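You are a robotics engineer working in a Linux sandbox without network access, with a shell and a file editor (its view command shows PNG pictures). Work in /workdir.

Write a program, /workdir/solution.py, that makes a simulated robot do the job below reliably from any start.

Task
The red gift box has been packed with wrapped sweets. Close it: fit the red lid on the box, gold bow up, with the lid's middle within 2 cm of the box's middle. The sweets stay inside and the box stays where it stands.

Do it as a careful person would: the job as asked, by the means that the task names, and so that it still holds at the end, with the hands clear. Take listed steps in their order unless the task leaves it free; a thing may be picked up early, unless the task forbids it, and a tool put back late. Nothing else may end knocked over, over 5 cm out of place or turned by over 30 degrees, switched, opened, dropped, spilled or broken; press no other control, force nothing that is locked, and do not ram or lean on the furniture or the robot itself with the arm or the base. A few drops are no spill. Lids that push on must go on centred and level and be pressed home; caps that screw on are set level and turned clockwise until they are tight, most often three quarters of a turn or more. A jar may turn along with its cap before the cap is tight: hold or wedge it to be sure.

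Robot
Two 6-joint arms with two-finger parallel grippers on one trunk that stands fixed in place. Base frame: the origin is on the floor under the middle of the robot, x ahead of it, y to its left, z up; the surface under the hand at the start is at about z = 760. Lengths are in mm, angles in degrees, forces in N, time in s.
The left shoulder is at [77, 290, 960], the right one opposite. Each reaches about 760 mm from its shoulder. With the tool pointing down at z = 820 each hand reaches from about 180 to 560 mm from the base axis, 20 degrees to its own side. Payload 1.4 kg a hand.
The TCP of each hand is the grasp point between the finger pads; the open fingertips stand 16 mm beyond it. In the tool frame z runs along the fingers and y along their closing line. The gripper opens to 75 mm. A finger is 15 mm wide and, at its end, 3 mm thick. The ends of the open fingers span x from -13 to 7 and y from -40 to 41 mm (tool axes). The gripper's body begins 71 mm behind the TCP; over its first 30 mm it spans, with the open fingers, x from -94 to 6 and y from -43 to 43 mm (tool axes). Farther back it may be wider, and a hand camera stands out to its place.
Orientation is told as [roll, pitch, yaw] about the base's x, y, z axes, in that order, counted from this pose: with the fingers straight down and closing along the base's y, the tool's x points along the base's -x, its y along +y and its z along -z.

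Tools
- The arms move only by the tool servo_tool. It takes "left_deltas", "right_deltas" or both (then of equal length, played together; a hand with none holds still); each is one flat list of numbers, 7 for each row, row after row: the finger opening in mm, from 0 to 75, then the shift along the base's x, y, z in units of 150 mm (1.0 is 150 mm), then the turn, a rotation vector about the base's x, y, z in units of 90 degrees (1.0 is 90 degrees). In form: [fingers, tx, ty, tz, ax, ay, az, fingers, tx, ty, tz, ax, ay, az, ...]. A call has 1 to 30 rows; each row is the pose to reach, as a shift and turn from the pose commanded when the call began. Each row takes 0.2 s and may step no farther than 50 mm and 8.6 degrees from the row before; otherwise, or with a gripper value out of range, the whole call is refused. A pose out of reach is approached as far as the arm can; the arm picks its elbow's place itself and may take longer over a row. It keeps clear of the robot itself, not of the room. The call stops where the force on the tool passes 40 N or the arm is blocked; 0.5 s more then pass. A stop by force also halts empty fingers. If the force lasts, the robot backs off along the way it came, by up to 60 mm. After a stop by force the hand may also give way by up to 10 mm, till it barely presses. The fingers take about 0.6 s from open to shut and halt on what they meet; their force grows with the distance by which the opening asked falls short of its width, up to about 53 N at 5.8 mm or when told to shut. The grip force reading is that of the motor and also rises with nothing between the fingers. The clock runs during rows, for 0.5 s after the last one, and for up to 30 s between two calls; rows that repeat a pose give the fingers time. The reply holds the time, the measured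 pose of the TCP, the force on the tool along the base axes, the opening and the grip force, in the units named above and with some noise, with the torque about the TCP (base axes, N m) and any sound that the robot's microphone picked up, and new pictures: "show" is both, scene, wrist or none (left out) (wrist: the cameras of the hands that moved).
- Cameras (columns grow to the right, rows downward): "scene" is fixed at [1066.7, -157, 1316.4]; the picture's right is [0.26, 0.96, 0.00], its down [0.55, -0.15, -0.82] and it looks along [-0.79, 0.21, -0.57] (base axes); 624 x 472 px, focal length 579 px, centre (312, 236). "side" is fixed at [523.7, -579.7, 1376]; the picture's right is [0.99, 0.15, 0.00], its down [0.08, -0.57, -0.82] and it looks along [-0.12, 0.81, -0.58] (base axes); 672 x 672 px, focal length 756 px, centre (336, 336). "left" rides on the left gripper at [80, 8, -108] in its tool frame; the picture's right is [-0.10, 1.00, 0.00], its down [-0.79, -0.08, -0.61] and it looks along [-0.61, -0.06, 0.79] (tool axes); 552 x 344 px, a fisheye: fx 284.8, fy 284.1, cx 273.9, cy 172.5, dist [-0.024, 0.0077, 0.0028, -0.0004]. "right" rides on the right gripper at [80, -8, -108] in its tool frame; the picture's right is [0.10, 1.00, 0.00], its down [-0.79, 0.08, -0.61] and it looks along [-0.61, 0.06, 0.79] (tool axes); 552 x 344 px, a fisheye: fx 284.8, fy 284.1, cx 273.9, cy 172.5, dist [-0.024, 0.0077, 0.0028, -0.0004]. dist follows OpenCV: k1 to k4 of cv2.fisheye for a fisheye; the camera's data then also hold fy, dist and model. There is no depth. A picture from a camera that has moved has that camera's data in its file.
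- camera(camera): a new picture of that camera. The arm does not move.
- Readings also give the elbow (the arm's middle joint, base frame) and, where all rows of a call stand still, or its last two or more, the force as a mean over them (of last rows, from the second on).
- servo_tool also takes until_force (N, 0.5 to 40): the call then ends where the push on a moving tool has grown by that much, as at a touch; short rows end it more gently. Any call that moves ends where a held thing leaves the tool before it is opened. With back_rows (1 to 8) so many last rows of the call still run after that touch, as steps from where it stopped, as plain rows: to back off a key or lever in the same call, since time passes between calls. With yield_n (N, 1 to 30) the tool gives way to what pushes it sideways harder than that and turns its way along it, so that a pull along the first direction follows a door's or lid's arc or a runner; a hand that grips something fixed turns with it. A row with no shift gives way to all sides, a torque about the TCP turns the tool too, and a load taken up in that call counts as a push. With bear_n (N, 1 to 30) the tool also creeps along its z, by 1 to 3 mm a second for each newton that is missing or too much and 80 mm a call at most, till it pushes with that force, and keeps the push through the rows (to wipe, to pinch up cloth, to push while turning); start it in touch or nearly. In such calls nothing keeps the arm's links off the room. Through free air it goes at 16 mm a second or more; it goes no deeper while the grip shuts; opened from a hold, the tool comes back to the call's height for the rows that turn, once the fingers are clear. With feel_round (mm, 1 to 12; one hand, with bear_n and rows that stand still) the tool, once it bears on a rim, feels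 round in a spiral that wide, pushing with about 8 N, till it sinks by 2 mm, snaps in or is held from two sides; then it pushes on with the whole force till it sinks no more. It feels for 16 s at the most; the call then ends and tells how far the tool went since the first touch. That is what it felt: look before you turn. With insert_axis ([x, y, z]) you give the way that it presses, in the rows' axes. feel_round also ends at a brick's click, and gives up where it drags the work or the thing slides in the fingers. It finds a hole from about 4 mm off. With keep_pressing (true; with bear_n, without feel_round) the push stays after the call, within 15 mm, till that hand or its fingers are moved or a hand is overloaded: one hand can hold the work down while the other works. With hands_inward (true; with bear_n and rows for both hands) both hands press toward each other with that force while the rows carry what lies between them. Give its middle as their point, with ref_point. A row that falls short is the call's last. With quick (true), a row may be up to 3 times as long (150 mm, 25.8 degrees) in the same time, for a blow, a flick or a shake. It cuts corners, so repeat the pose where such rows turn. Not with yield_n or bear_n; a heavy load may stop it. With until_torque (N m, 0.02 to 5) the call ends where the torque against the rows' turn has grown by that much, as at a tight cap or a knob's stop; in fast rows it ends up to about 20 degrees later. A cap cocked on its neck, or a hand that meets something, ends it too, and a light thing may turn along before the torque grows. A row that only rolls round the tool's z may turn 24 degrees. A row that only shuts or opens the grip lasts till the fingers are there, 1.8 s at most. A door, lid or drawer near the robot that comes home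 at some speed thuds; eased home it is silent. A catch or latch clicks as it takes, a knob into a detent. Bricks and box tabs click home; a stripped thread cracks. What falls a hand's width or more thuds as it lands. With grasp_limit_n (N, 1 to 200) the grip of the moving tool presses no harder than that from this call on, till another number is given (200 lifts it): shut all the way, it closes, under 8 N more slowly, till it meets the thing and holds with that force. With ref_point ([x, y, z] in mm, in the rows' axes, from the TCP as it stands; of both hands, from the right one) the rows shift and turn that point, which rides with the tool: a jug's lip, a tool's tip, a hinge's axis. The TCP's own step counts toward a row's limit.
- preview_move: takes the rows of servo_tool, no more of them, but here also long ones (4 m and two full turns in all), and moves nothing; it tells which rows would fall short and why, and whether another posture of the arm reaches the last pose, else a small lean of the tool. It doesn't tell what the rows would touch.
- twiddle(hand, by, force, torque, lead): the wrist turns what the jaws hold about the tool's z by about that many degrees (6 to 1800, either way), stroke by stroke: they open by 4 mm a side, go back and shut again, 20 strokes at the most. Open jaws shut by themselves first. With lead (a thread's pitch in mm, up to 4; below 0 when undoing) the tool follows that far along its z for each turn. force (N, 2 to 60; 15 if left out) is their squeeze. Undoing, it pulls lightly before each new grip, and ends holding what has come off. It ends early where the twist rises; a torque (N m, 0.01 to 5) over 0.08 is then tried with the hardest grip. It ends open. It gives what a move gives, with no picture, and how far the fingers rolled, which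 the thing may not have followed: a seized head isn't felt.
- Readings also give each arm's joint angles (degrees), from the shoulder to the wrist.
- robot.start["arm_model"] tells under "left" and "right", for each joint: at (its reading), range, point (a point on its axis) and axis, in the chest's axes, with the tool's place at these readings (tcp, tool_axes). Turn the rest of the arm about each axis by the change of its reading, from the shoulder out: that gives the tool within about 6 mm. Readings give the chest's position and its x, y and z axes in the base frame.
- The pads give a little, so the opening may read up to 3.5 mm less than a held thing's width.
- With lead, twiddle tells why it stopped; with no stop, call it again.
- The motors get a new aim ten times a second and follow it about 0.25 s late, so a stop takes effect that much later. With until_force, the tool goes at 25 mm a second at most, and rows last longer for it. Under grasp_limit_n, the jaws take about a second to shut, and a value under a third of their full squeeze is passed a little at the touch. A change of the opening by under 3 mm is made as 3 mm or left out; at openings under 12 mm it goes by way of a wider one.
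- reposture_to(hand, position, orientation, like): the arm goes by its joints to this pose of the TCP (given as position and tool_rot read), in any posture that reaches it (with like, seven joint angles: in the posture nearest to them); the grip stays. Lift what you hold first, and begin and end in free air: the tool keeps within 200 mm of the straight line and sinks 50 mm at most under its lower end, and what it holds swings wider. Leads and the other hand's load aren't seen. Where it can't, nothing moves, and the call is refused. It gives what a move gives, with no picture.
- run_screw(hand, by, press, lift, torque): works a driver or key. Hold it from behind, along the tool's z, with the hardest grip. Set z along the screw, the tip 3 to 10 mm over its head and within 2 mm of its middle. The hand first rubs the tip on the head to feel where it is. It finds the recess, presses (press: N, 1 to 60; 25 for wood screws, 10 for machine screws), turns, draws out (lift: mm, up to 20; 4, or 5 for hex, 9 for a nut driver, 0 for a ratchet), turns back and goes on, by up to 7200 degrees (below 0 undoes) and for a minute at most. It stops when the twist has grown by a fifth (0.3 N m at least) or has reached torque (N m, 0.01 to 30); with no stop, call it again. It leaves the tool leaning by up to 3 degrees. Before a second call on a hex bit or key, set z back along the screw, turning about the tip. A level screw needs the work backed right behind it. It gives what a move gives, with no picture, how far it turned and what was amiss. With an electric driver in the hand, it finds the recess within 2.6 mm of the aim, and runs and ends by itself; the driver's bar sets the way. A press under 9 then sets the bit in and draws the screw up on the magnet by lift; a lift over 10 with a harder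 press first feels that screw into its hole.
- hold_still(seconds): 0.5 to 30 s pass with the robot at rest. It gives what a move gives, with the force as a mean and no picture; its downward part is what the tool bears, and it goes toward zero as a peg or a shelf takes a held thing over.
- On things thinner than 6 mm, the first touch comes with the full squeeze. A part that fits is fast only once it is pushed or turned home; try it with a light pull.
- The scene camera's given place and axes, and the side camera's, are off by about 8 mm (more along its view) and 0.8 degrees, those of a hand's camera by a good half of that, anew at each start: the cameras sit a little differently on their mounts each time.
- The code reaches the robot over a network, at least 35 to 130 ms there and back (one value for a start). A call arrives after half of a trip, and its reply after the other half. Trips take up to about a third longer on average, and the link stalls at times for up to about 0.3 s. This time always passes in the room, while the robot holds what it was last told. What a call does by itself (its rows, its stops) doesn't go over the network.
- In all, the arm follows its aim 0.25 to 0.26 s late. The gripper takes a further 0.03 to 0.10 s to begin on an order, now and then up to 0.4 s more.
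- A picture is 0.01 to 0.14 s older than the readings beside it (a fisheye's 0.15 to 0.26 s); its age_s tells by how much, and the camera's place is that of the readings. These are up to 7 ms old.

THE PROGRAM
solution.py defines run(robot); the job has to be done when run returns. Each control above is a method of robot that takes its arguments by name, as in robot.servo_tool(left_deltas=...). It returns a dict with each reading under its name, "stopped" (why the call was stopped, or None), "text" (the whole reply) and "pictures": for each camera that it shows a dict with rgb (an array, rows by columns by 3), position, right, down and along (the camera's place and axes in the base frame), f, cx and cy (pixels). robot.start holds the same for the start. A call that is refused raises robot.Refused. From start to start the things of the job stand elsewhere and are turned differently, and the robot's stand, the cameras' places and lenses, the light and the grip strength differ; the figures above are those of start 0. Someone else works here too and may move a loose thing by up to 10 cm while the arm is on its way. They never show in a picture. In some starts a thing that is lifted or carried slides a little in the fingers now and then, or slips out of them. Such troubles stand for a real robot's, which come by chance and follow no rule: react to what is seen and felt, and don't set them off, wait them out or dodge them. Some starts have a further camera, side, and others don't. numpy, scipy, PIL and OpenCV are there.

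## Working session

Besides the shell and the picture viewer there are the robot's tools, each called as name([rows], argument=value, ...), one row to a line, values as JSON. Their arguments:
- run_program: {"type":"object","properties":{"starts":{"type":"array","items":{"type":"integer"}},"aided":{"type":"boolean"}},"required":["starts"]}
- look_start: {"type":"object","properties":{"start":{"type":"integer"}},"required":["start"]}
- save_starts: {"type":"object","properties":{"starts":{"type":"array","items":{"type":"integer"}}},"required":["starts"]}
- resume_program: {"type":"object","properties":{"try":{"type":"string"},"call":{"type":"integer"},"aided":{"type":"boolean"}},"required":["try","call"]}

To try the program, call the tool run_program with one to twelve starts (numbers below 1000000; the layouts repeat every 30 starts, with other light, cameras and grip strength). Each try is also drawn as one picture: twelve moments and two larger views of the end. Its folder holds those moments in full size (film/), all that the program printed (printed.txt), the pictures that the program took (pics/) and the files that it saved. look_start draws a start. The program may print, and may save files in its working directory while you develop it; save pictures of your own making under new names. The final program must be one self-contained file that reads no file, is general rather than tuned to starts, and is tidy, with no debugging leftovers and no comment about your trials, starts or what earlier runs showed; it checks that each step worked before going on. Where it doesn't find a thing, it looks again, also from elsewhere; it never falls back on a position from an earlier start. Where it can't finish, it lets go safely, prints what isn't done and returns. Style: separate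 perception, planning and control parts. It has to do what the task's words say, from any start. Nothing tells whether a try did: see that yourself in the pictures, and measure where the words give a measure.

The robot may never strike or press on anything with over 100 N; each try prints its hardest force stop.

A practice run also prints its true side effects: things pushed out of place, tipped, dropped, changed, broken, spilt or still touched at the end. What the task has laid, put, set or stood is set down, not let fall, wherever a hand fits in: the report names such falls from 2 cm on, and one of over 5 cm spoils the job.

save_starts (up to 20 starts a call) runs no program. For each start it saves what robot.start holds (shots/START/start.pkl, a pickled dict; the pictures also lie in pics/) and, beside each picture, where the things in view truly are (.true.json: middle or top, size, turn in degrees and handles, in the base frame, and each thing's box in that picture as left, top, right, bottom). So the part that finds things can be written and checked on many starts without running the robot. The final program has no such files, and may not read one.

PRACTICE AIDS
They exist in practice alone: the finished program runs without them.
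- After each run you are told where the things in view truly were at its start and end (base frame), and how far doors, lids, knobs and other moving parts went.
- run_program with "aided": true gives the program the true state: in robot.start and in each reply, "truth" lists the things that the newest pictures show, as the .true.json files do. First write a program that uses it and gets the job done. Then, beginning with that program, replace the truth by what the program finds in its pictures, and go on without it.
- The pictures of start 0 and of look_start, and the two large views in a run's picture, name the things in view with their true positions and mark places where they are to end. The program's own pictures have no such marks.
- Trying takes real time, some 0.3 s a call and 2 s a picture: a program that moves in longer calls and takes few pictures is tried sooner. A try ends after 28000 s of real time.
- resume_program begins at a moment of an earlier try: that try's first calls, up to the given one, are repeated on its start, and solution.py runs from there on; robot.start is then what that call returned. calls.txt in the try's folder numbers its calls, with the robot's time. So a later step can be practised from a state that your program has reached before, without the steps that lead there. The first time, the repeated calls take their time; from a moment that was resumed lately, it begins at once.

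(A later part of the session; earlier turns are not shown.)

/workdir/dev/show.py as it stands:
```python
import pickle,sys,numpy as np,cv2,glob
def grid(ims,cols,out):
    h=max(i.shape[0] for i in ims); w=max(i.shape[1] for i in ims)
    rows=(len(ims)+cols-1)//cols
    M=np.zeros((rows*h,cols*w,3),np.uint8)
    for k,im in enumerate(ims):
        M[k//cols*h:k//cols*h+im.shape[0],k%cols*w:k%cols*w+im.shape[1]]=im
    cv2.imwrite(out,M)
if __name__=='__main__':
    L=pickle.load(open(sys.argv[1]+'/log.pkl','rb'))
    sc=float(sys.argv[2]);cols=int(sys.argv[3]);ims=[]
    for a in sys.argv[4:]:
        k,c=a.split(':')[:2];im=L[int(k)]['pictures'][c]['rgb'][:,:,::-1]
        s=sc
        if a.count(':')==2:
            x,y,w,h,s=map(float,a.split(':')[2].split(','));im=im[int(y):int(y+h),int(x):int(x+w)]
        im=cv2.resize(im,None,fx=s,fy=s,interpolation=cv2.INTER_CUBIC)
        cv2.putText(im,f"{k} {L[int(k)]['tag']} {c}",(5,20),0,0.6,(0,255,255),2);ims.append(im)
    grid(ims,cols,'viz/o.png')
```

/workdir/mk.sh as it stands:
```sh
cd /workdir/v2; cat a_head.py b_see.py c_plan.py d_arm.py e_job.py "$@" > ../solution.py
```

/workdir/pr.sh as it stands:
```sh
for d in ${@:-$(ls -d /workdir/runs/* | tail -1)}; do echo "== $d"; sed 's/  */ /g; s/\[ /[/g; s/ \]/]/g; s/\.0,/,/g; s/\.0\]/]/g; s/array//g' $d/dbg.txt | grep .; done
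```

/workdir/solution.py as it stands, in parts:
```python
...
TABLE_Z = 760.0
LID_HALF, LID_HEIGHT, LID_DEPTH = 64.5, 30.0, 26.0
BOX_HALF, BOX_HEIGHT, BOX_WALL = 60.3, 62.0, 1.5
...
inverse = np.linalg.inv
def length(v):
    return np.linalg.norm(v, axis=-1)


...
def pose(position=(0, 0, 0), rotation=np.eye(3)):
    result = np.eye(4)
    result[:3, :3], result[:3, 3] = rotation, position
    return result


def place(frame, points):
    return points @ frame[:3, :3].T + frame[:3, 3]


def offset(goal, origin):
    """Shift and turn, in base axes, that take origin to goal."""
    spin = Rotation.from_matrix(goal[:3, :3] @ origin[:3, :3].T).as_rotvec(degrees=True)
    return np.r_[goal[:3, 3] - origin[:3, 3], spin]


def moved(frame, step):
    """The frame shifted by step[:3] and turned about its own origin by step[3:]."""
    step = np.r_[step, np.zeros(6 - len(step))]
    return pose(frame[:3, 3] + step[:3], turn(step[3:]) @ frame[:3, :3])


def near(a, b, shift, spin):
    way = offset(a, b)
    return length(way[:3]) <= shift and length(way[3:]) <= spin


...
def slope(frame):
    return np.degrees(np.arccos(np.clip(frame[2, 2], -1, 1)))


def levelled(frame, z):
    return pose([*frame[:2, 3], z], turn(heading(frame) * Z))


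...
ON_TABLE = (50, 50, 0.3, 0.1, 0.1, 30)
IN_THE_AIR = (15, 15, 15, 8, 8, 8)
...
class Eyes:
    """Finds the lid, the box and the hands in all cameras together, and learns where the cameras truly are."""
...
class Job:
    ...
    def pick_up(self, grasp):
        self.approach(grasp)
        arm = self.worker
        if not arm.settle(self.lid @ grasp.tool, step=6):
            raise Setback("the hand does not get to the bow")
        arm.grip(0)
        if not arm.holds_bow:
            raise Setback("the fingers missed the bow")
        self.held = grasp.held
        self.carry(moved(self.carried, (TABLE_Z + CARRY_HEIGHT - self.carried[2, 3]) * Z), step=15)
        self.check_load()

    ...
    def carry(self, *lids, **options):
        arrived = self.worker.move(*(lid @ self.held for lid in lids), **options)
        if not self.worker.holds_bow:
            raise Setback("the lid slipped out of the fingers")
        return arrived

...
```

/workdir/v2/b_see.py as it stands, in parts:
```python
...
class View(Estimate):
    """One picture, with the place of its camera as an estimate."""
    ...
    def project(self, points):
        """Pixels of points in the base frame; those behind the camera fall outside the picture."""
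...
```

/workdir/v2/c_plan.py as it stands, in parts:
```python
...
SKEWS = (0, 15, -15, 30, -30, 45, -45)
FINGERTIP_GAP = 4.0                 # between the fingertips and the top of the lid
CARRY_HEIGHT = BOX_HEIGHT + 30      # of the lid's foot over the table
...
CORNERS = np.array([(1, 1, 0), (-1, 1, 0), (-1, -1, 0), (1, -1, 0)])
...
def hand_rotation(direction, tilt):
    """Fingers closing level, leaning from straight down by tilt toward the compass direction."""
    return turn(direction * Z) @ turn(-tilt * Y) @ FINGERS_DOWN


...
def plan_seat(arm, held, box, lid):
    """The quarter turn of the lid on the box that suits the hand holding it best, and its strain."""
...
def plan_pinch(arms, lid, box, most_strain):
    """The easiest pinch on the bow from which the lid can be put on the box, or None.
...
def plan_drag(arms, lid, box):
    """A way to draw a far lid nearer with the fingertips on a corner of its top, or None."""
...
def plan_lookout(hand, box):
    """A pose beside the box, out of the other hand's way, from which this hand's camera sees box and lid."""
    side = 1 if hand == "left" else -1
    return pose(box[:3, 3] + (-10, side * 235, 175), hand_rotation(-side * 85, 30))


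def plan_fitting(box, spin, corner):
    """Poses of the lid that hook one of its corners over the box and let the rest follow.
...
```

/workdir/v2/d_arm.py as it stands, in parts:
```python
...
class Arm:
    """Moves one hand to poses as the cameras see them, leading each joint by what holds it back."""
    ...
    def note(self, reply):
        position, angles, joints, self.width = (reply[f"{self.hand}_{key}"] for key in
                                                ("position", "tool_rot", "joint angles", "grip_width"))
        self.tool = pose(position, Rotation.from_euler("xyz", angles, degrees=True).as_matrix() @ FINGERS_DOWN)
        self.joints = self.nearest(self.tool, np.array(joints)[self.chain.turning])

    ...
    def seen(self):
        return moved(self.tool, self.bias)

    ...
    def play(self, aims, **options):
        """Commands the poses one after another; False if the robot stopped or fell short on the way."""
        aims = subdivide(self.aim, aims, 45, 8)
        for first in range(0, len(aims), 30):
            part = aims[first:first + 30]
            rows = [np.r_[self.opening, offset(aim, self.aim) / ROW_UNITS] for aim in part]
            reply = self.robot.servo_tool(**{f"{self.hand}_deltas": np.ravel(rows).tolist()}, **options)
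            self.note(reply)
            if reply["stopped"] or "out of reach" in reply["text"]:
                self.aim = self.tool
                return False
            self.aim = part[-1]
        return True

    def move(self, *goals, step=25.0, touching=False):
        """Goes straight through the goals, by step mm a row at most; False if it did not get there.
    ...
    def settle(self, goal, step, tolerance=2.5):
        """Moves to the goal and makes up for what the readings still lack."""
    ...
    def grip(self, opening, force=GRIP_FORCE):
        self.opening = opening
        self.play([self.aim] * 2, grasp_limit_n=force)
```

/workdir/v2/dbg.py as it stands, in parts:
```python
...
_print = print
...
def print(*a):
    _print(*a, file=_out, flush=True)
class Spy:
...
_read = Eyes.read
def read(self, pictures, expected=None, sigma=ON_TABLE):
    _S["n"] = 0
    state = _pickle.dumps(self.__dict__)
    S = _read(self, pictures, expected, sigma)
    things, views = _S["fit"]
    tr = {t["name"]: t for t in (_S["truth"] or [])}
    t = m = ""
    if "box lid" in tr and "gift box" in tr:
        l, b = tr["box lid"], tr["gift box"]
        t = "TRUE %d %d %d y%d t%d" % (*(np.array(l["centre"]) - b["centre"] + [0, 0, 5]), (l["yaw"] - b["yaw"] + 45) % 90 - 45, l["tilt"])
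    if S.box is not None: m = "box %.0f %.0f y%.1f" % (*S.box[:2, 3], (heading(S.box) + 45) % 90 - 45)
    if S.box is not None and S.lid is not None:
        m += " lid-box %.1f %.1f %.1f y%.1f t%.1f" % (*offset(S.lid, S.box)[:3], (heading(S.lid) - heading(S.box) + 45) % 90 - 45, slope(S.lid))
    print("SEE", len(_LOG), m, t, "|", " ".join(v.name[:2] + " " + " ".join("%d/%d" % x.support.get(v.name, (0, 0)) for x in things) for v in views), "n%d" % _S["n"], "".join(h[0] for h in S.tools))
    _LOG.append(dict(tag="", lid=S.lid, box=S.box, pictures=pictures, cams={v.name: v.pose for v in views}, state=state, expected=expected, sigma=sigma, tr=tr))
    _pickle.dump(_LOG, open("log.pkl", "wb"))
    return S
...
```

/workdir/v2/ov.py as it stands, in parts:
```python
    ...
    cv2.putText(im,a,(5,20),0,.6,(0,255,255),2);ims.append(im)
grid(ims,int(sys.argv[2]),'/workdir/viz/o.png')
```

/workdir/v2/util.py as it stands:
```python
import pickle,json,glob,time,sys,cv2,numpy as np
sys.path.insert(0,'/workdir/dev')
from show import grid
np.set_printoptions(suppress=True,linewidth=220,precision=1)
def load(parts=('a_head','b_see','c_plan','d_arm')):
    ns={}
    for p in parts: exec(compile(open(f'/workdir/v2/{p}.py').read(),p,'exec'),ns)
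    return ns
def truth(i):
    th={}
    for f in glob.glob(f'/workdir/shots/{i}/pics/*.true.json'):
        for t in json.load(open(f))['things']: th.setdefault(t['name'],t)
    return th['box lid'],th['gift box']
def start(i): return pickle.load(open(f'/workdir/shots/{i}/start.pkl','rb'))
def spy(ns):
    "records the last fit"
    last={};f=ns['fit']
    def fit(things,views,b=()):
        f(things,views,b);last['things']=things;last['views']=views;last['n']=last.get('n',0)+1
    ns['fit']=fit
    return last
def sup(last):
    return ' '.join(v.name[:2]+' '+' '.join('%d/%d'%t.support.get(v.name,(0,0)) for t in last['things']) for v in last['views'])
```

```bash
cd /workdir/v2; cat > e_job.py <<'E'


# ---------------------------------------------------------------- the job

ROUNDS, DRAGS = 12, 4          # the most tries at the whole job, and of them at drawing the lid nearer
EASY_STRAIN = 15.0
PRESS = 10.0                   # how far beyond what they touch the soft arms are sent, to press on it


class Setback(Exception):
    """A step did not work: the hand lets go, and the job starts over from a new look."""


class Job:
    """Runs the steps, and looks after each to see whether it worked."""

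    def __init__(self, robot):
        self.robot = robot
        self.arms = {hand: Arm(robot, hand) for hand in ("left", "right")}
        self.eyes = Eyes(robot.start, self.arms)
        self.worker = None          # the arm that is at the lid
        self.held = None            # its tool in the axes of the lid, while it holds that
        self.taken_from = None      # where the lid lay before
        self.drags = 0
        self.take_in(robot.start["pictures"])

    def close_box(self):
        """Gives None once the closed box has been seen with the hands clear, or else what went wrong last."""
        trouble = "it did not stay on"
        for _ in range(ROUNDS):
            if not self.find_things():
                return "the lid or the box cannot be found"
            if is_closed(self.lid, self.box):
                return None
            plan = self.choose()
            if plan is None:
                return "neither hand reaches the bow"
            try:
                self.approach(plan)
                if isinstance(plan, Drag):
                    self.drag(plan)
                else:
                    self.pick_up(plan)
                    self.put_on()
            except Setback as setback:
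                trouble = str(setback)
                self.put_back()
            self.let_go()
            self.look(self.lid)
        return None if self.find_things() and is_closed(self.lid, self.box) else trouble

    def choose(self):
        plan = plan_pinch(self.arms, self.lid, self.box, EASY_STRAIN)
        if plan is None and self.drags < DRAGS:
            plan = plan_drag(self.arms, self.lid, self.box)
        return plan or plan_pinch(self.arms, self.lid, self.box, np.inf)

    def take_in(self, pictures, expected=None, sigma=ON_TABLE):
        self.lid, self.box, tools = self.eyes.read(pictures, expected, sigma)
        for hand, tool in tools.items():
            self.arms[hand].bias = offset(tool, self.arms[hand].tool)
        return self.lid is not None and self.box is not None

    def look(self, expected):
        """Takes new pictures with all cameras; tells whether they show both the lid and the box."""
        reply = self.robot.hold_still(seconds=0.5)
        for arm in self.arms.values():
            arm.note(reply)
        pictures = {name: self.robot.camera(camera=name)["pictures"][name] for name in self.robot.start["pictures"]}
        lies_flat = self.held is None and (expected is None or expected[2, 3] < TABLE_Z + 2)
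        return self.take_in(pictures, expected, ON_TABLE if lies_flat else IN_THE_AIR)

    def look_closely(self, expected):
        if not (self.look(expected) or self.look(expected)):
            raise Setback("the lid or the box went out of sight")

    def find_things(self):
        """Looks from other places, if need be, until both the lid and the box are seen."""
        for direction in (-20, 10, 40, -45):
            if self.lid is not None and self.box is not None:
                break
            for hand, arm in self.arms.items():
                arm.move(plan_survey(hand, direction))
            self.look(self.lid)
        return self.lid is not None and self.box is not None

    def approach(self, plan):
        """Brings the fingertips down to the lid, steering by their camera, while the other hand watches."""
        for hand, arm in self.arms.items():
            lookout = plan_lookout(hand, self.box)
            if hand != plan.hand and not near(arm.seen, lookout, 60, 15):
                arm.move(lookout)
        self.worker = arm = self.arms[plan.hand]
        arm.opening, lid, box = plan.opening, self.lid, self.box
        for height in (75, 28, 28, 28):
            over = moved(self.lid @ plan.tool, height * Z)
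            if height < 75 and near(arm.seen, over, 12, 3):
                break
            if not arm.move(over, step=25 if height == 75 else 12):
                raise Setback("the hand did not get over the lid")
            self.look_closely(self.lid)
            if not (near(self.lid, lid, 20, 10) and near(self.box, box, 20, 180)):
                raise Setback("the lid or the box was moved")
        if not arm.settle(self.lid @ plan.tool, step=6):
            raise Setback("the hand did not get down to the lid")

    def drag(self, plan):
        self.drags += 1
        pressing = moved(self.lid @ plan.tool, -(FINGERTIP_GAP + PRESS) * Z)
        self.worker.move(pressing, moved(pressing, plan.pull), step=8, touching=True)

    def pick_up(self, plan):
        arm = self.worker
        arm.grip(0)
        if not arm.holds_bow:
            raise Setback("the fingers missed the bow")
        self.held = plan.held
        self.taken_from = self.carried
        self.carry(at_carry_height(self.carried), step=15)
        self.check_load()

    @property
    def carried(self):
        return self.worker.seen @ inverse(self.held)

    def carry(self, *lids, **options):
        self.worker.move(*(lid @ self.held for lid in lids), **options)
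        if not self.worker.holds_bow:
            raise Setback("the lid slipped out of the fingers")

    def check_load(self):
        """Sees where the lid is from the box, and how it now sits in the fingers."""
        self.look_closely(self.carried)
        held = inverse(self.lid) @ self.worker.seen
        if not (self.worker.holds_bow and near(held, self.held, 40, 180)):
            raise Setback("the lid slipped out of the fingers")
        self.held = held

    def put_on(self):
        """Fits the lid on and presses it home; where it catches on the rim, lifts it and tries another corner."""
        for attempt in range(4):
            spin, strain = plan_seat(self.worker, self.held, self.box, self.lid)
            if strain == np.inf:
                raise Setback("the hand did not reach the box")
            corner = corners_from(self.worker.chain.shoulder, self.box)[(0, 1, 0, 2)[attempt]]
            for _ in range(4):
                self.carry(plan_fitting(self.box, spin, corner)[0], step=20)
                self.check_load()
                hover, hooked, *way_down = plan_fitting(self.box, spin, corner)
                if near(self.lid, hover, 12, 3):
                    break
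            self.worker.settle(hooked @ self.held, step=5)
            self.carry(*way_down, step=3, touching=True)
            self.check_load()
            for _ in range(2):
                if is_started(self.lid, self.box):
                    self.carry(levelled(self.lid, TABLE_Z + BOX_HEIGHT - LID_DEPTH - PRESS), step=4, touching=True)
                    self.check_load()
                    if is_closed(self.lid, self.box):
                        return
            self.carry(at_carry_height(self.lid), step=8)
            self.check_load()
        raise Setback("the lid kept catching on the rim")

    def put_back(self):
        """Sets a lid that is still in the fingers down where it came from."""
        if self.held is not None and self.worker.holds_bow:
            lids = at_carry_height(self.carried), at_carry_height(self.taken_from), self.taken_from
            self.worker.move(*(lid @ self.held for lid in lids), step=12, touching=True)
            self.lid = self.taken_from

    def let_go(self):
        """Opens the fingers if they are on something, and takes the hand up and away."""
        arm, self.held = self.worker, None
        if arm.opening == 0 and arm.width > 3:
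            arm.grip(min(75.0, arm.width + 28))
        above = moved(arm.seen, max(10, TABLE_Z + 165 - arm.seen[2, 3]) * Z)
        arm.move(above, step=15)
        arm.opening = 75.0
        arm.move(plan_lookout(arm.hand, self.eyes.box))
E
cat > f_run.py <<'E'


def run(robot):
    trouble = Job(robot).close_box()
    print(f"Not done: the lid is not on the box; {trouble}." if trouble else "Done: the lid is seated on the box.")
E
python3 - <<'E'
s=open('c_plan.py').read()
s+='''

def plan_survey(hand, direction):
    """A high pose from which this hand's camera looks over the table, turned outward by direction."""
    side = 1 if hand == "left" else -1
    return pose((370, side * 220, TABLE_Z + 250), hand_rotation(side * direction, 15))


def corners_from(point, box):
    return sorted(CORNERS, key=lambda corner: length(place(box, corner) - point))


def at_carry_height(lid):
    return pose([*lid[:2, 3], TABLE_Z + CARRY_HEIGHT + LID_HALF * np.sin(np.radians(slope(lid)))], lid[:3, :3])


def is_started(lid, box):
    """Whether the lid's skirt is over the box's rim all round."""
    feet = place(inverse(box) @ lid, LID_HALF * CORNERS)
    return length(feet.mean(0)[:2]) < 8 and feet[:, 2].max() < BOX_HEIGHT - 3


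def is_closed(lid, box):
    """Whether the lid is centred on the box, level and all the way down."""
    feet = place(inverse(box) @ lid, LID_HALF * CORNERS)
    return is_started(lid, box) and np.abs(feet[:, 2] - (BOX_HEIGHT - LID_DEPTH)).max() < 6
'''
open('c_plan.py','w').write(s)
s=open('d_arm.py').read()
s=s.replace('''            reply = self.robot.servo_tool(**{f"{self.hand}_deltas": np.ravel(rows).tolist()}, **options)
''','''            try:
                reply = self.robot.servo_tool(**{f"{self.hand}_deltas": np.ravel(rows).tolist()}, **options)
            except self.robot.Refused:
                return False
''')
open('d_arm.py','w').write(s)
E
cat > x2.py <<'E'
def run(robot):
    trouble = Job(Spy(robot)).close_box()
    print("RESULT", trouble); _print("RESULT", trouble)
E
sh ../mk.sh dbg.py x2.py; python3 -c "
import ast;ast.parse(open('/workdir/solution.py').read())"
```

```text
(no output)
```

run_program(starts=[9,4,24], aided=true)

```text
start 9: the program ran to its end; ended at 85 s after 70 calls; force stops 0; side effects: none; picture: runs/012_start9/film.png
truly, at the start (base frame, mm): box lid middle [665.0, 54.0, 786.0], turned 69.0 degrees; gift box middle [490.0, 0.0, 791.0], turned -90.0 degrees; wrapped sweet middle [451.0, 15.0, 772.0], turned -90.0 degrees; wrapped sweet middle [477.0, -15.0, 772.0], turned -90.0 degrees; wrapped sweet middle [503.0, 15.0, 772.0], turned -90.0 degrees; wrapped sweet middle [529.0, -15.0, 772.0], turned -90.0 degrees
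truly, at the end (base frame, mm): box lid middle [497.0, -4.0, 822.0], turned 90.0 degrees; gift box middle [496.0, -5.0, 791.0], turned -90.0 degrees; glue gun switch middle [756.0, -251.0, 782.0], turned to 12.0 degrees (shut -12.0, open 12.0); hot glue stick middle [797.0, -257.0, 834.0], turned 11.0 degrees; glitter bauble middle [799.0, -163.0, 775.0], turned 41.0 degrees; glue gun trigger middle [814.0, -254.0, 788.0], turned to -0.0 degrees (shut 0.0, open 20.0); glue gun middle [808.0, -255.0, 800.0], turned 11.0 degrees; wooden star middle [822.0, -144.0, 765.0], turned -170.0 degrees; glue gun cord middle [746.0, -487.0, 766.0]; frosted craft berry middle [838.0, -89.0, 768.0], turned -104.0 degrees; glue gun stand middle [869.0, -243.0, 767.0], turned to -0.0 degrees (shut 55.0, open 0.0); frosted craft berry middle [859.0, -123.0, 768.0], turned -29.0 degrees; gold fir sprig middle [863.0, 69.0, 834.0], turned -138.0 degrees; glitter bauble middle [859.0, -78.0, 775.0], turned 173.0 degrees; wooden star middle [865.0, -104.0, 765.0], turned -158.0 degrees; frosted craft berry middle [891.0, -190.0, 768.0], turned 87.0 degrees
truly, parts that move: glue gun switch turns from -12 (shut) to 12 (open) degrees: 12 at the start, 12 to 12 on the way, 12 at the end; right table drawer slides from 0 (shut) to 320 (open) mm: 0 at the start, 0 to 0 on the way, 0 at the end; left table drawer slides from 0 (shut) to 320 (open) mm: 0 at the start, 0 to 0 on the way, 0 at the end; glue gun trigger turns from 0 (shut) to 20 (open) degrees: -0 at the start, -0 to -0 on the way, -0 at the end; glue gun stand turns from 55 (shut) to 0 (open) degrees: -0 at the start, -0 to -0 on the way, -0 at the end
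RESULT None

start 4: the program ran to its end; ended at 85 s after 71 calls; force stops 0; side effects: none; picture: runs/012_start4/film.png
truly, at the start (base frame, mm): box lid middle [729.0, 70.0, 786.0], turned 9.0 degrees; gift box middle [490.0, -50.0, 791.0], turned -90.0 degrees; wrapped sweet middle [451.0, -35.0, 772.0], turned -90.0 degrees; wrapped sweet middle [477.0, -65.0, 772.0], turned -90.0 degrees; wrapped sweet middle [503.0, -35.0, 772.0], turned -90.0 degrees; wrapped sweet middle [529.0, -65.0, 772.0], turned -90.0 degrees; left table drawer middle [588.0, 340.0, 670.0], slid to 0.0 (shut 0.0, open 320.0)
truly, at the end (base frame, mm): box lid middle [493.0, -55.0, 822.0], turned 1.0 degrees; gift box middle [493.0, -55.0, 791.0], turned -90.0 degrees; glue gun switch middle [756.0, -301.0, 782.0], turned to 12.0 degrees (shut -12.0, open 12.0); hot glue stick middle [797.0, -307.0, 834.0], turned 11.0 degrees; glitter bauble middle [799.0, -213.0, 775.0], turned 41.0 degrees; glue gun middle [808.0, -305.0, 800.0], turned 11.0 degrees; wooden star middle [822.0, -194.0, 765.0], turned -170.0 degrees; glue gun cord middle [746.0, -537.0, 766.0]; glue gun stand middle [869.0, -293.0, 767.0], turned to -0.0 degrees (shut 55.0, open 0.0); frosted craft berry middle [838.0, -139.0, 768.0], turned -104.0 degrees; gold fir sprig middle [863.0, 19.0, 834.0], turned -138.0 degrees; frosted craft berry middle [859.0, -173.0, 768.0], turned -29.0 degrees; glitter bauble middle [859.0, -128.0, 775.0], turned 173.0 degrees; wooden star middle [865.0, -154.0, 765.0], turned -158.0 degrees; frosted craft berry middle [891.0, -240.0, 768.0], turned 87.0 degrees
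truly, parts that move: left table drawer slides from 0 (shut) to 320 (open) mm: 0 at the start, 0 to 0 on the way, 0 at the end; glue gun switch turns from -12 (shut) to 12 (open) degrees: 12 at the start, 12 to 12 on the way, 12 at the end; right table drawer slides from 0 (shut) to 320 (open) mm: 0 at the start, 0 to 0 on the way, 0 at the end; glue gun trigger turns from 0 (shut) to 20 (open) degrees: -0 at the start, -0 to -0 on the way, -0 at the end; glue gun stand turns from 55 (shut) to 0 (open) degrees: -0 at the start, -0 to -0 on the way, -0 at the end
RESULT None

start 24: the program ran to its end; ended at 57 s after 48 calls; force stops 0; side effects: none; picture: runs/012_start24/film.png
truly, at the start (base frame, mm): box lid middle [605.0, 55.0, 786.0], turned -134.0 degrees; gift box middle [440.0, 0.0, 791.0], turned -90.0 degrees; wrapped sweet middle [401.0, 15.0, 772.0], turned -90.0 degrees; wrapped sweet middle [427.0, -15.0, 772.0], turned -90.0 degrees; wrapped sweet middle [453.0, 15.0, 772.0], turned -90.0 degrees; wrapped sweet middle [479.0, -15.0, 772.0], turned -90.0 degrees
truly, at the end (base frame, mm): box lid middle [447.0, 3.0, 822.0], turned -89.0 degrees; gift box middle [447.0, 3.0, 791.0], turned -90.0 degrees; glue gun switch middle [706.0, -251.0, 782.0], turned to 12.0 degrees (shut -12.0, open 12.0); hot glue stick middle [747.0, -257.0, 834.0], turned 11.0 degrees; glitter bauble middle [749.0, -163.0, 775.0], turned 41.0 degrees; glue gun middle [758.0, -255.0, 800.0], turned 11.0 degrees; wooden star middle [772.0, -144.0, 765.0], turned -170.0 degrees; glue gun cord middle [696.0, -487.0, 766.0]; frosted craft berry middle [788.0, -89.0, 768.0], turned -104.0 degrees; glue gun stand middle [819.0, -243.0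, 767.0], turned to -0.0 degrees (shut 55.0, open 0.0); frosted craft berry middle [809.0, -123.0, 768.0], turned -29.0 degrees; glitter bauble middle [809.0, -78.0, 775.0], turned 173.0 degrees; gold fir sprig middle [813.0, 69.0, 834.0], turned -138.0 degrees; wooden star middle [815.0, -104.0, 765.0], turned -158.0 degrees; frosted craft berry middle [841.0, -190.0, 768.0], turned 87.0 degrees
truly, parts that move: left table drawer slides from 0 (shut) to 320 (open) mm: 0 at the start, 0 to 0 on the way, 0 at the end; glue gun trigger turns from 0 (shut) to 20 (open) degrees: -0 at the start, -0 to -0 on the way, -0 at the end; glue gun switch turns from -12 (shut) to 12 (open) degrees: 12 at the start, 12 to 12 on the way, 12 at the end; glue gun stand turns from 55 (shut) to 0 (open) degrees: -0 at the start, -0 to -0 on the way, -0 at the end
RESULT None
```

```bash
cd /workdir; sh pr.sh runs/012_start9 runs/012_start4 runs/012_start24 | cut -c1-150 | grep -v "mv r \[1.*w 7"; cp solution.py v2/sol_a.txt
```

```text
== runs/012_start9
SEE 0 box 489 3 y-0.1 lid-box 174.9 53.4 0.1 y-21.3 t0.0 TRUE 175 54 0 y-21 t0 | sc 126/126 142/146 ri 44/86 113/151 le 63/105 102/154 si 116/120 112/
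PLAN plan_pinch none
PLAN plan_drag left tilt 35 skew 90 back 52 [-31.4 73.6 -0.]
 mv l [351 -65 -108 -6 -35 -23] miss [0.4 -0.2 1.3] 0.3 F [6 -3 1] w 0.0 
SEE 1 box 489 4 y-0.1 lid-box 174.9 53.3 -0.0 y-21.3 t0.0 TRUE 175 54 0 y-21 t0 | sc 126/126 142/146 si 77/120 0/118 ri 92/120 97/118 le 86/86 22/23 n
 mv l [3 1 -43 1 -1 1] miss [-0.5 -0.2 -1.4] 0.2 F [-2 1 1] w 0.0 
SEE 2 box 489 4 y-0.1 lid-box 174.9 53.4 -0.0 y-21.3 t0.0 TRUE 175 54 0 y-21 t0 | sc 125/126 141/146 ri 92/120 95/118 si 77/120 0/118 le 90/90 32/32 n
 mv l [-1 -3 -27 0 0 0] miss [0.5 -0.6 4.] 0.1 F [-1 1 1] w 0.0 
 mv l [-1 1 -4 0 0 0] miss [-0.1 -0.2 1.2] 0.2 F [2 0 1] w 0.0 
 mv l [-31 74 -15 0 0 0] miss [8.4 -7.3 9.7] 2.8 F [6 -2 0] w 0.0 
 mv l [0 0 119 0 0 0] miss [-3.2 6. -7.9] 1.5 F [0 0 -2] w 0.0 
 mv l [-135 62 18 5 4 -63] miss [-3.3 -0.8 -2.3] 0.8 F [2 -1 -1] w 74.8 
SEE 3 box 489 4 y-0.1 lid-box 154.0 107.5 -0.1 y-20.8 t0.0 TRUE 154 108 0 y-21 t0 | sc 126/126 142/146 ri 94/109 89/110 si 55/117 0/118 le 112/114 98/
PLAN plan_pinch left tilt 55 skew 45 back 6 
 mv l [165 -118 -53 -24 -7 19] miss [0.5 0.2 2.8] 0.7 F [-5 2 1] w 74.8 
SEE 4 box 489 4 y-0.1 lid-box 153.9 107.3 -0.1 y-20.7 t0.0 TRUE 154 108 0 y-21 t0 | sc 119/126 142/146 ri 93/109 89/110 si 54/117 0/118 le 41/43 53/98
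 mv l [0 -4 -48 0 0 1] miss [1.7 -0.6 3.9] 0.2 F [0 1 2] w 74.8 
SEE 5 box 489 4 y-0.1 lid-box 153.6 107.4 -0.2 y-20.8 t0.0 TRUE 154 108 0 y-21 t0 | sc 114/126 142/146 si 54/117 0/118 ri 94/109 87/110 le 67/72 46/84
 mv l [-2 0 -32 0 0 0] miss [-0.2 -0.3 0.8] 0.3 F [0 -1 3] w 74.8 
 grip 0 17.3 30.2
 mv l [0 0 93 0 0 0] miss [-1.6 -0.2 -5.4] 0.7 F [0 0 -2] w 15.0 
SEE 6 box 489 4 y-0.1 lid-box 154.7 99.4 76.0 y23.6 t10.8 TRUE 153 105 76 y24 t11 | sc 99/111 111/115 ri 60/78 96/118 si 44/117 0/118 le 73/94 12/36 n
 mv l [-161 -98 9 7 -4 -23] miss [-1.1 1.7 -2.] 0.4 F [5 -1 -1] w 15.0 
SEE 7 box 489 3 y-0.0 lid-box -5.7 10.8 82.5 y-0.2 t5.9 TRUE -8 13 83 y0 t6 | sc 107/118 99/101 ri 73/119 76/81 le 89/98 0/0 n6 rl
 mv l [-1 -3 -19 -1 0 0] miss [-0.6 0.4 -2.4] 0.7 F [0 0 2] w 15.0 
 mv l [14 -14 -17 4 5 0] miss [0.5 -0.1 0.1] 0.6 F [-6 3 -2] w 15.0 
SEE 8 box 493 1 y-0.5 lid-box -0.1 0.5 45.6 y0.5 t1.0 TRUE 0 1 45 y0 t1 | sc 85/102 54/54 ri 73/93 37/37 le 90/94 1/1 n6 rl
 mv l [1 0 -20 0 1 0] miss [3.2 -2.2 10.3] 1.1 F [-2 2 3] w 15.0 
SEE 9 box 496 -1 y-0.2 lid-box 0.4 0.2 36.5 y0.2 t0.6 TRUE 0 1 36 y0 t1 | sc 85/98 44/44 ri 92/100 32/32 le 90/94 1/1 n6 rl
 grip 43.0 42.8 0.1
 mv l [0 0 68 0 0 0] miss [0.9 0.2 0.1] 0.5 F [0 1 -2] w 42.8 
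 mv l [-14 235 10 15 3 5] miss [-0.5 0.4 2.7] 0.2 F [0 -1 -2] w 75.1 
SEE 10 box 497 -1 y0.0 lid-box 0.3 0.5 35.9 y0.1 t0.3 TRUE 1 1 36 y0 t0 | sc 96/104 42/42 ri 96/100 32/32 le 99/101 32/32 n8 rl
RESULT None
== runs/012_start4
SEE 0 box 492 -50 y0.0 lid-box 238.4 119.7 -0.1 y8.7 t0.0 TRUE 239 120 0 y9 t0 | sc 117/118 140/146 ri 69/117 127/146 le 66/123 101/164 si 125/126 146
PLAN plan_pinch none
PLAN plan_drag left tilt 50 skew -28 back 55 [-75.7 25.9 -0.]
 mv r [222 -205 -70 20 -24 84] miss [0.1 0.1 -0.8] 0.1 F [-6 1 -1] w 75.1 
 mv l [336 -85 -84 -7 -48 -18] miss [0.6 -0.3 2.7] 0.6 F [-7 2 -1] w 0.0 
SEE 1 box 493 -49 y-0.0 lid-box 238.4 119.7 -0.0 y8.6 t0.0 TRUE 239 120 0 y9 t0 | sc 117/118 144/146 si 125/126 150/164 ri 70/95 90/118 le 55/76 0/0 n
 mv l [3 1 -53 0 0 1] miss [-2.6 1.4 -7.6] 1.2 F [6 -1 1] w 0.0 
SEE 2 box 492 -49 y-0.0 lid-box 238.4 119.7 -0.1 y8.7 t0.0 TRUE 239 120 0 y9 t0 | sc 115/118 142/146 ri 69/95 94/118 si 122/126 152/164 le 75/98 0/0 n
 mv l [3 -4 -20 0 -1 0] miss [-1.8 -0.2 -0.3] 0.5 F [-2 2 2] w 0.0 
 mv l [-74 26 -14 0 0 0] miss [8.1 -2.2 9.2] 2.1 F [2 -1 1] w 0.0 
 mv l [0 0 121 0 0 0] miss [2.5 -0.2 0.4] 0.3 F [2 -1 -2] w 0.0 
 mv l [-138 61 10 19 15 -65] miss [2.2 -0.2 0.8] 0.5 F [-4 0 0] w 74.9 
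SEE 3 box 492 -50 y0.0 lid-box 206.1 131.6 0.0 y15.0 t0.0 TRUE 207 132 0 y15 t0 | sc 117/118 143/146 ri 81/96 85/118 si 124/126 151/164 le 111/111 95/
PLAN plan_pinch left tilt 55 skew -15 back 6 
 mv l [205 -103 -52 -17 -20 83] miss [-0.6 -0.2 -3.6] 0.5 F [-8 4 0] w 74.9 
SEE 4 box 493 -49 y0.0 lid-box 206.1 131.6 -0.0 y15.0 t0.1 TRUE 207 132 0 y15 t0 | sc 117/118 143/146 si 116/126 151/164 ri 81/96 95/118 le 44/55 0/0 
 mv l [2 -3 -44 -1 0 1] miss [-0.9 1.4 1.3] 0.3 F [-1 2 1] w 74.9 
SEE 5 box 492 -49 y0.0 lid-box 206.1 131.6 -0.1 y15.0 t0.1 TRUE 207 132 0 y15 t0 | sc 110/118 143/146 ri 80/96 88/118 si 98/126 152/164 le 59/78 0/0 n
 mv l [1 -1 -26 0 0 0] miss [0.1 -1.8 1.7] 0.6 F [0 0 1] w 74.9 
 grip 0 16.6 33.1
 mv l [0 0 94 0 0 0] miss [-2. 1.4 -8.6] 0.7 F [-6 2 -3] w 15.1 
SEE 6 box 492 -49 y0.0 lid-box 186.5 129.3 78.5 y-1.3 t16.5 TRUE 194 130 78 y-1 t17 | sc 104/118 142/146 ri 27/76 82/118 si 88/120 152/164 le 46/48 0/
 mv l [-213 -119 6 -5 -21 2] miss [0.7 -2.5 1.6] 0.5 F [1 -3 -2] w 15.1 
SEE 7 box 493 -50 y-0.0 lid-box -6.1 4.0 85.6 y0.1 t6.7 TRUE -8 6 86 y0 t7 | sc 109/119 98/98 ri 61/98 76/81 si 83/118 78/94 le 41/48 25/45 n6 rl
 mv l [0 2 -22 0 0 0] miss [0.6 2.1 -4.] 0.7 F [1 0 1] w 15.1 
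 mv l [-1 -2 4 0 0 0] miss [-1.6 -0.1 -3.1] 0.4 F [1 -2 -4] w 15.1 
 mv l [2 0 3 0 0 0] miss [-0.5 -0. -0.3] 0.4 F [0 2 -2] w 15.1 
 mv l [13 -13 -19 5 5 0] miss [-0.7 -0.8 -0.9] 0.6 F [-3 4 1] w 15.1 
SEE 8 box 494 -54 y0.0 lid-box -1.1 -0.2 43.7 y0.1 t0.6 TRUE -1 0 44 y0 t1 | sc 97/102 50/50 ri 58/76 36/36 si 68/93 36/51 le 27/33 10/10 n6 rl
 mv l [1 0 -18 0 1 0] miss [2.3 -1.9 9.] 1.2 F [-2 2 5] w 15.1 
SEE 9 box 495 -54 y-0.0 lid-box 0.6 -0.4 35.2 y0.5 t0.4 TRUE 0 0 36 y1 t0 | sc 96/103 39/39 ri 61/77 31/31 si 67/90 36/48 le 25/32 10/10 n6 rl
 grip 43.1 43.0 0.1
 mv l [0 0 76 0 0 0] miss [2.1 -2.1 2.5] 1.5 F [-1 0 -2] w 43.0 
 mv l [-8 238 7 33 33 -81] miss [-0.7 -1.9 -1.] 0.2 F [-7 -1 -1] w 75.1 
SEE 10 box 495 -55 y0.1 lid-box 0.5 -0.5 35.7 y0.4 t0.2 TRUE 0 0 36 y1 t0 | sc 86/89 39/39 ri 62/80 32/32 si 108/112 42/48 le 80/80 32/32 n6 rl
RESULT None
== runs/012_start24
SEE 0 box 439 5 y-0.0 lid-box 164.9 54.9 -0.1 y-43.6 t0.0 TRUE 165 55 0 y-44 t0 | sc 97/101 137/157 ri 50/103 96/134 le 75/109 91/146 si 121/123 114/1
PLAN plan_pinch right tilt 55 skew 30 back 27 
 mv l [137 72 -78 -23 -22 -86] miss [-0.5 0.3 -1.7] 0.3 F [-5 -1 -2] w 75.0 
 mv r [327 124 -123 37 -47 71] miss [-0.2 0.6 1.7] 0.1 F [-8 -2 0] w 75.0 
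SEE 1 box 439 5 y-0.0 lid-box 164.9 54.9 -0.0 y-43.6 t0.0 TRUE 165 55 0 y-44 t0 | sc 97/101 106/157 si 118/123 114/118 ri 35/49 33/46 le 110/111 87/11
 mv r [2 0 -42 -1 -2 -1] miss [-0.6 -0. -2.2] 0.6 F [-9 -5 2] w 75.0 
SEE 2 box 439 5 y0.1 lid-box 164.9 54.9 -0.1 y-43.7 t0.0 TRUE 165 55 0 y-44 t0 | sc 93/101 85/157 le 110/111 85/118 si 81/123 113/118 ri 44/68 47/76 n
 mv r [-1 3 -26 0 -1 0] miss [0. -1.5 0.6] 0.3 F [0 1 2] w 75.0 
 grip 0 17.2 31.4
 mv r [0 0 92 0 0 0] miss [-2.4 -0.7 -8.] 1.1 F [0 0 -3] w 17.2 
SEE 3 box 439 5 y0.0 lid-box 152.7 61.5 82.4 y-23.9 t1.2 TRUE 153 62 83 y-24 t1 | sc 110/112 36/76 le 64/95 93/118 si 81/117 113/118 ri 52/76 25/34 n6
 mv r [-151 -73 -1 5 -7 24] miss [-2.4 -1.6 -2.5] 0.9 F [2 1 -1] w 17.2 
SEE 4 box 440 4 y0.0 lid-box -9.3 -6.1 84.8 y0.2 t5.9 TRUE -12 -8 85 y0 t6 | sc 101/105 130/135 si 67/107 52/66 ri 55/76 18/21 le 109/119 75/81 n8 rl
 mv r [3 -1 -21 1 -1 0] miss [0.5 0. -1.4] 0.2 F [0 0 1] w 17.2 
 mv r [12 12 -16 -5 5 0] miss [2. 1.6 1.6] 0.9 F [-4 0 0] w 17.2 
SEE 5 box 445 7 y0.2 lid-box 0.0 -0.9 47.0 y0.1 t1.1 TRUE 0 -1 47 y0 t1 | sc 75/85 73/73 le 97/100 38/38 si 57/79 32/35 ri 39/59 10/10 n6 lr
 mv r [1 1 -21 -1 1 0] miss [1.6 1.3 8.8] 0.7 F [-2 -2 5] w 17.2 
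SEE 6 box 446 7 y0.4 lid-box 0.6 0.3 35.6 y0.1 t0.2 TRUE 0 0 36 y0 t0 | sc 76/88 58/58 le 97/100 32/32 si 57/79 28/30 ri 39/60 11/11 n6 lr
 grip 45.2 45.1 0.0
 mv r [0 0 84 0 0 0] miss [2.3 0.1 1.2] 0.5 F [1 0 -3] w 45.1 
 mv r [-19 -207 9 -25 0 -15] miss [1.1 0.8 3.2] 0.9 F [4 1 -1] w 75.0 
SEE 7 box 446 7 y0.5 lid-box 0.3 0.4 35.8 y0.0 t0.3 TRUE 0 0 36 y1 t0 | sc 85/90 58/58 le 98/100 32/32 si 1/66 22/30 ri 54/81 32/32 n6 lr
RESULT None
```

View /workdir/runs/012_start9/film.png

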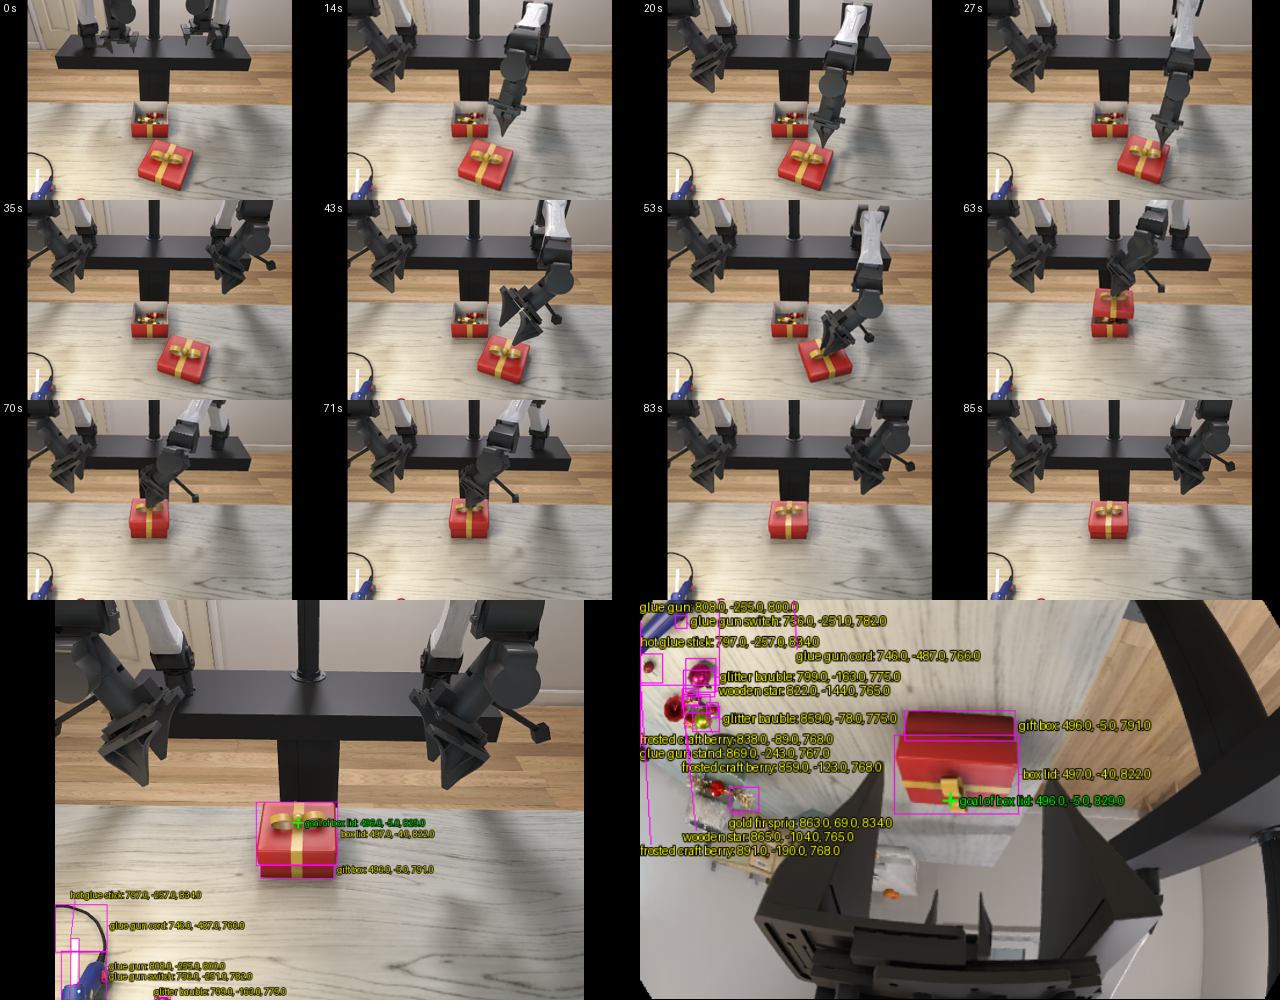

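```bash
cd /workdir; cat > /tmp/x.py <<'E'
import sys;sys.path.insert(0,'/workdir/v2')
from util import *
globals().update(load(('a_head','b_see')))
ims=[]
for r,ks in(('012_start4',(5,6,7)),('012_start9',(5,6,7))):
    L=pickle.load(open(f'/workdir/runs/{r}/log.pkl','rb'))
    for c in('right','scene'):
      for k in ks[1:]:
        e=L[k];v=View(c,e['pictures'][c],[1]*6);v.pose=e['cams'][c]
        p=v.project(place(e['lid'],45*Z)).astype(int);h=35 if c=='right' else 55
        im=cv2.getRectSubPix(v.picture['rgb'][:,:,::-1].copy(),(2*h,2*h),(float(p[0]),float(p[1])))
        im=cv2.resize(im,(330,330),interpolation=cv2.INTER_CUBIC)
        if c=='right': im=im[::-1,::-1].copy()
        cv2.putText(im,f'{r[4:]} {k} {c}',(5,20),0,.6,(0,255,255),2);ims.append(im)
    for k in ks[1:]+(8,9):
        e=L[k];m=pickle.loads(e['state'])['mounts']['left'];H=inverse(e['lid'])@e['cams']['left']@m
        print(r,k,'tcp in lid',H[:3,3],'tilt',np.degrees(np.arccos(-H[2,2])).round(1))
grid(ims,4,'/workdir/viz/o.png')
E
python3 /tmp/x.py
```

```text
012_start4 6 tcp in lid [-4.4 -0.5 53.5] tilt 71.7
012_start4 7 tcp in lid [-4.5 -0.4 53.5] tilt 71.6
012_start4 8 tcp in lid [-4.2 -0.4 53.1] tilt 71.1
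012_start4 9 tcp in lid [-4.2 -0.3 52.9] tilt 72.0
012_start9 6 tcp in lid [ 1.8 -0.4 58.8] tilt 44.1
012_start9 7 tcp in lid [ 1.8 -0.3 58.8] tilt 44.1
012_start9 8 tcp in lid [ 1.7 -0.4 58.7] tilt 44.1
012_start9 9 tcp in lid [ 1.8 -0.3 58.7] tilt 44.6
```

View /workdir/viz/o.png

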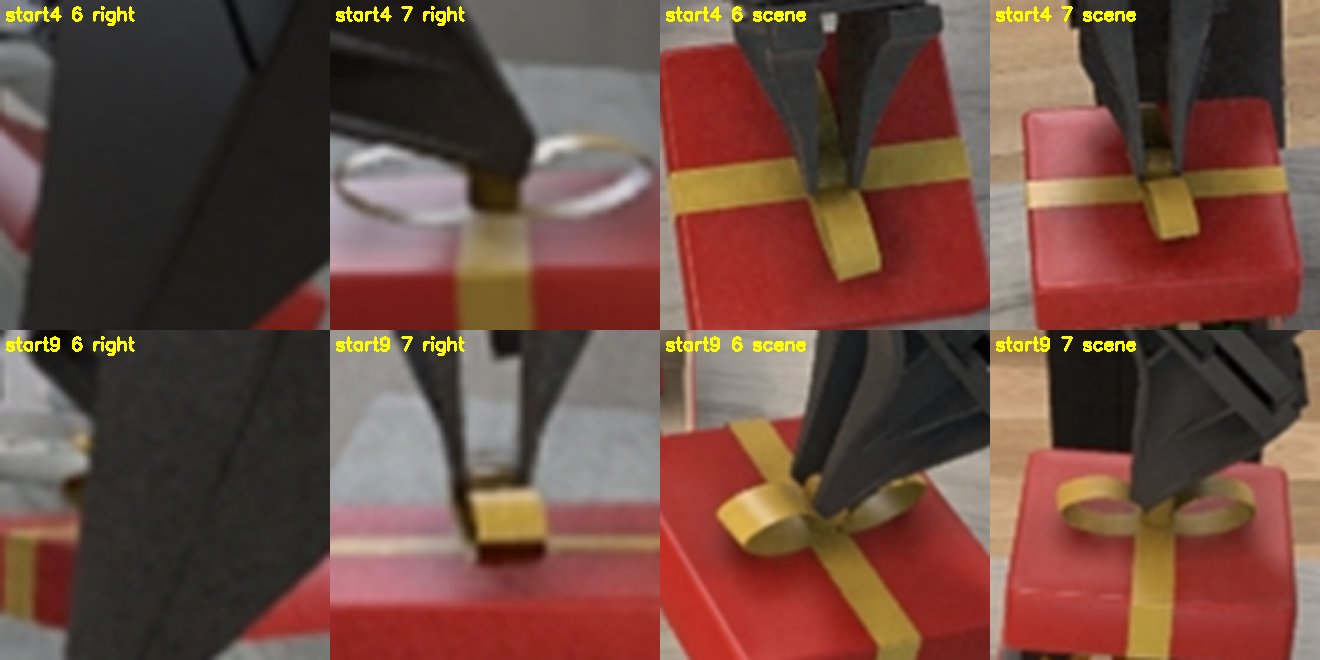

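```bash
cd /workdir/v2; python3 - <<'E'
s=open('e_job.py').read()
s=s.replace("-(FINGERTIP_GAP + PRESS) * Z)","-(FINGERTIP_GAP + DRAG_PRESS) * Z)")
s=s.replace("PRESS = 10.0                   # how far beyond what they touch the soft arms are sent, to press on it",
"HOME_PRESS, DRAG_PRESS = 10.0, 20.0    # how far beyond what it touches a soft arm is sent, to press on it")
s=s.replace('''            self.worker.settle(hooked @ self.held, step=5)
''','''            home = self.box @ pose((BOX_HEIGHT - LID_DEPTH - HOME_PRESS) * Z) @ spin
            self.worker.settle(hooked @ self.held, step=5)
''')
s=s.replace("self.carry(levelled(self.lid, TABLE_Z + BOX_HEIGHT - LID_DEPTH - PRESS), step=4, touching=True)","self.carry(home, step=4, touching=True)")
open('e_job.py','w').write(s)
s=open('c_plan.py').read()
s=s.replace("FINGERTIP_GAP = 4.0","FINGERTIP_GAP = 3.0")
open('c_plan.py','w').write(s)
E
cat > ../brief.sh <<'E'
for d in "$@"; do echo "== $d $(grep -c ^SEE $d/dbg.txt) looks"; grep -E "PLAN.*(left|right)|SETBACK|STOP|FAIL|grip 0|RESULT [^N]" $d/dbg.txt | sed 's/  */ /g; s/PLAN plan_//' | cut -c1-110 | tr '\n' ';'; echo; done
E
sh ../mk.sh dbg.py x2.py
```

```text
(no output)
```

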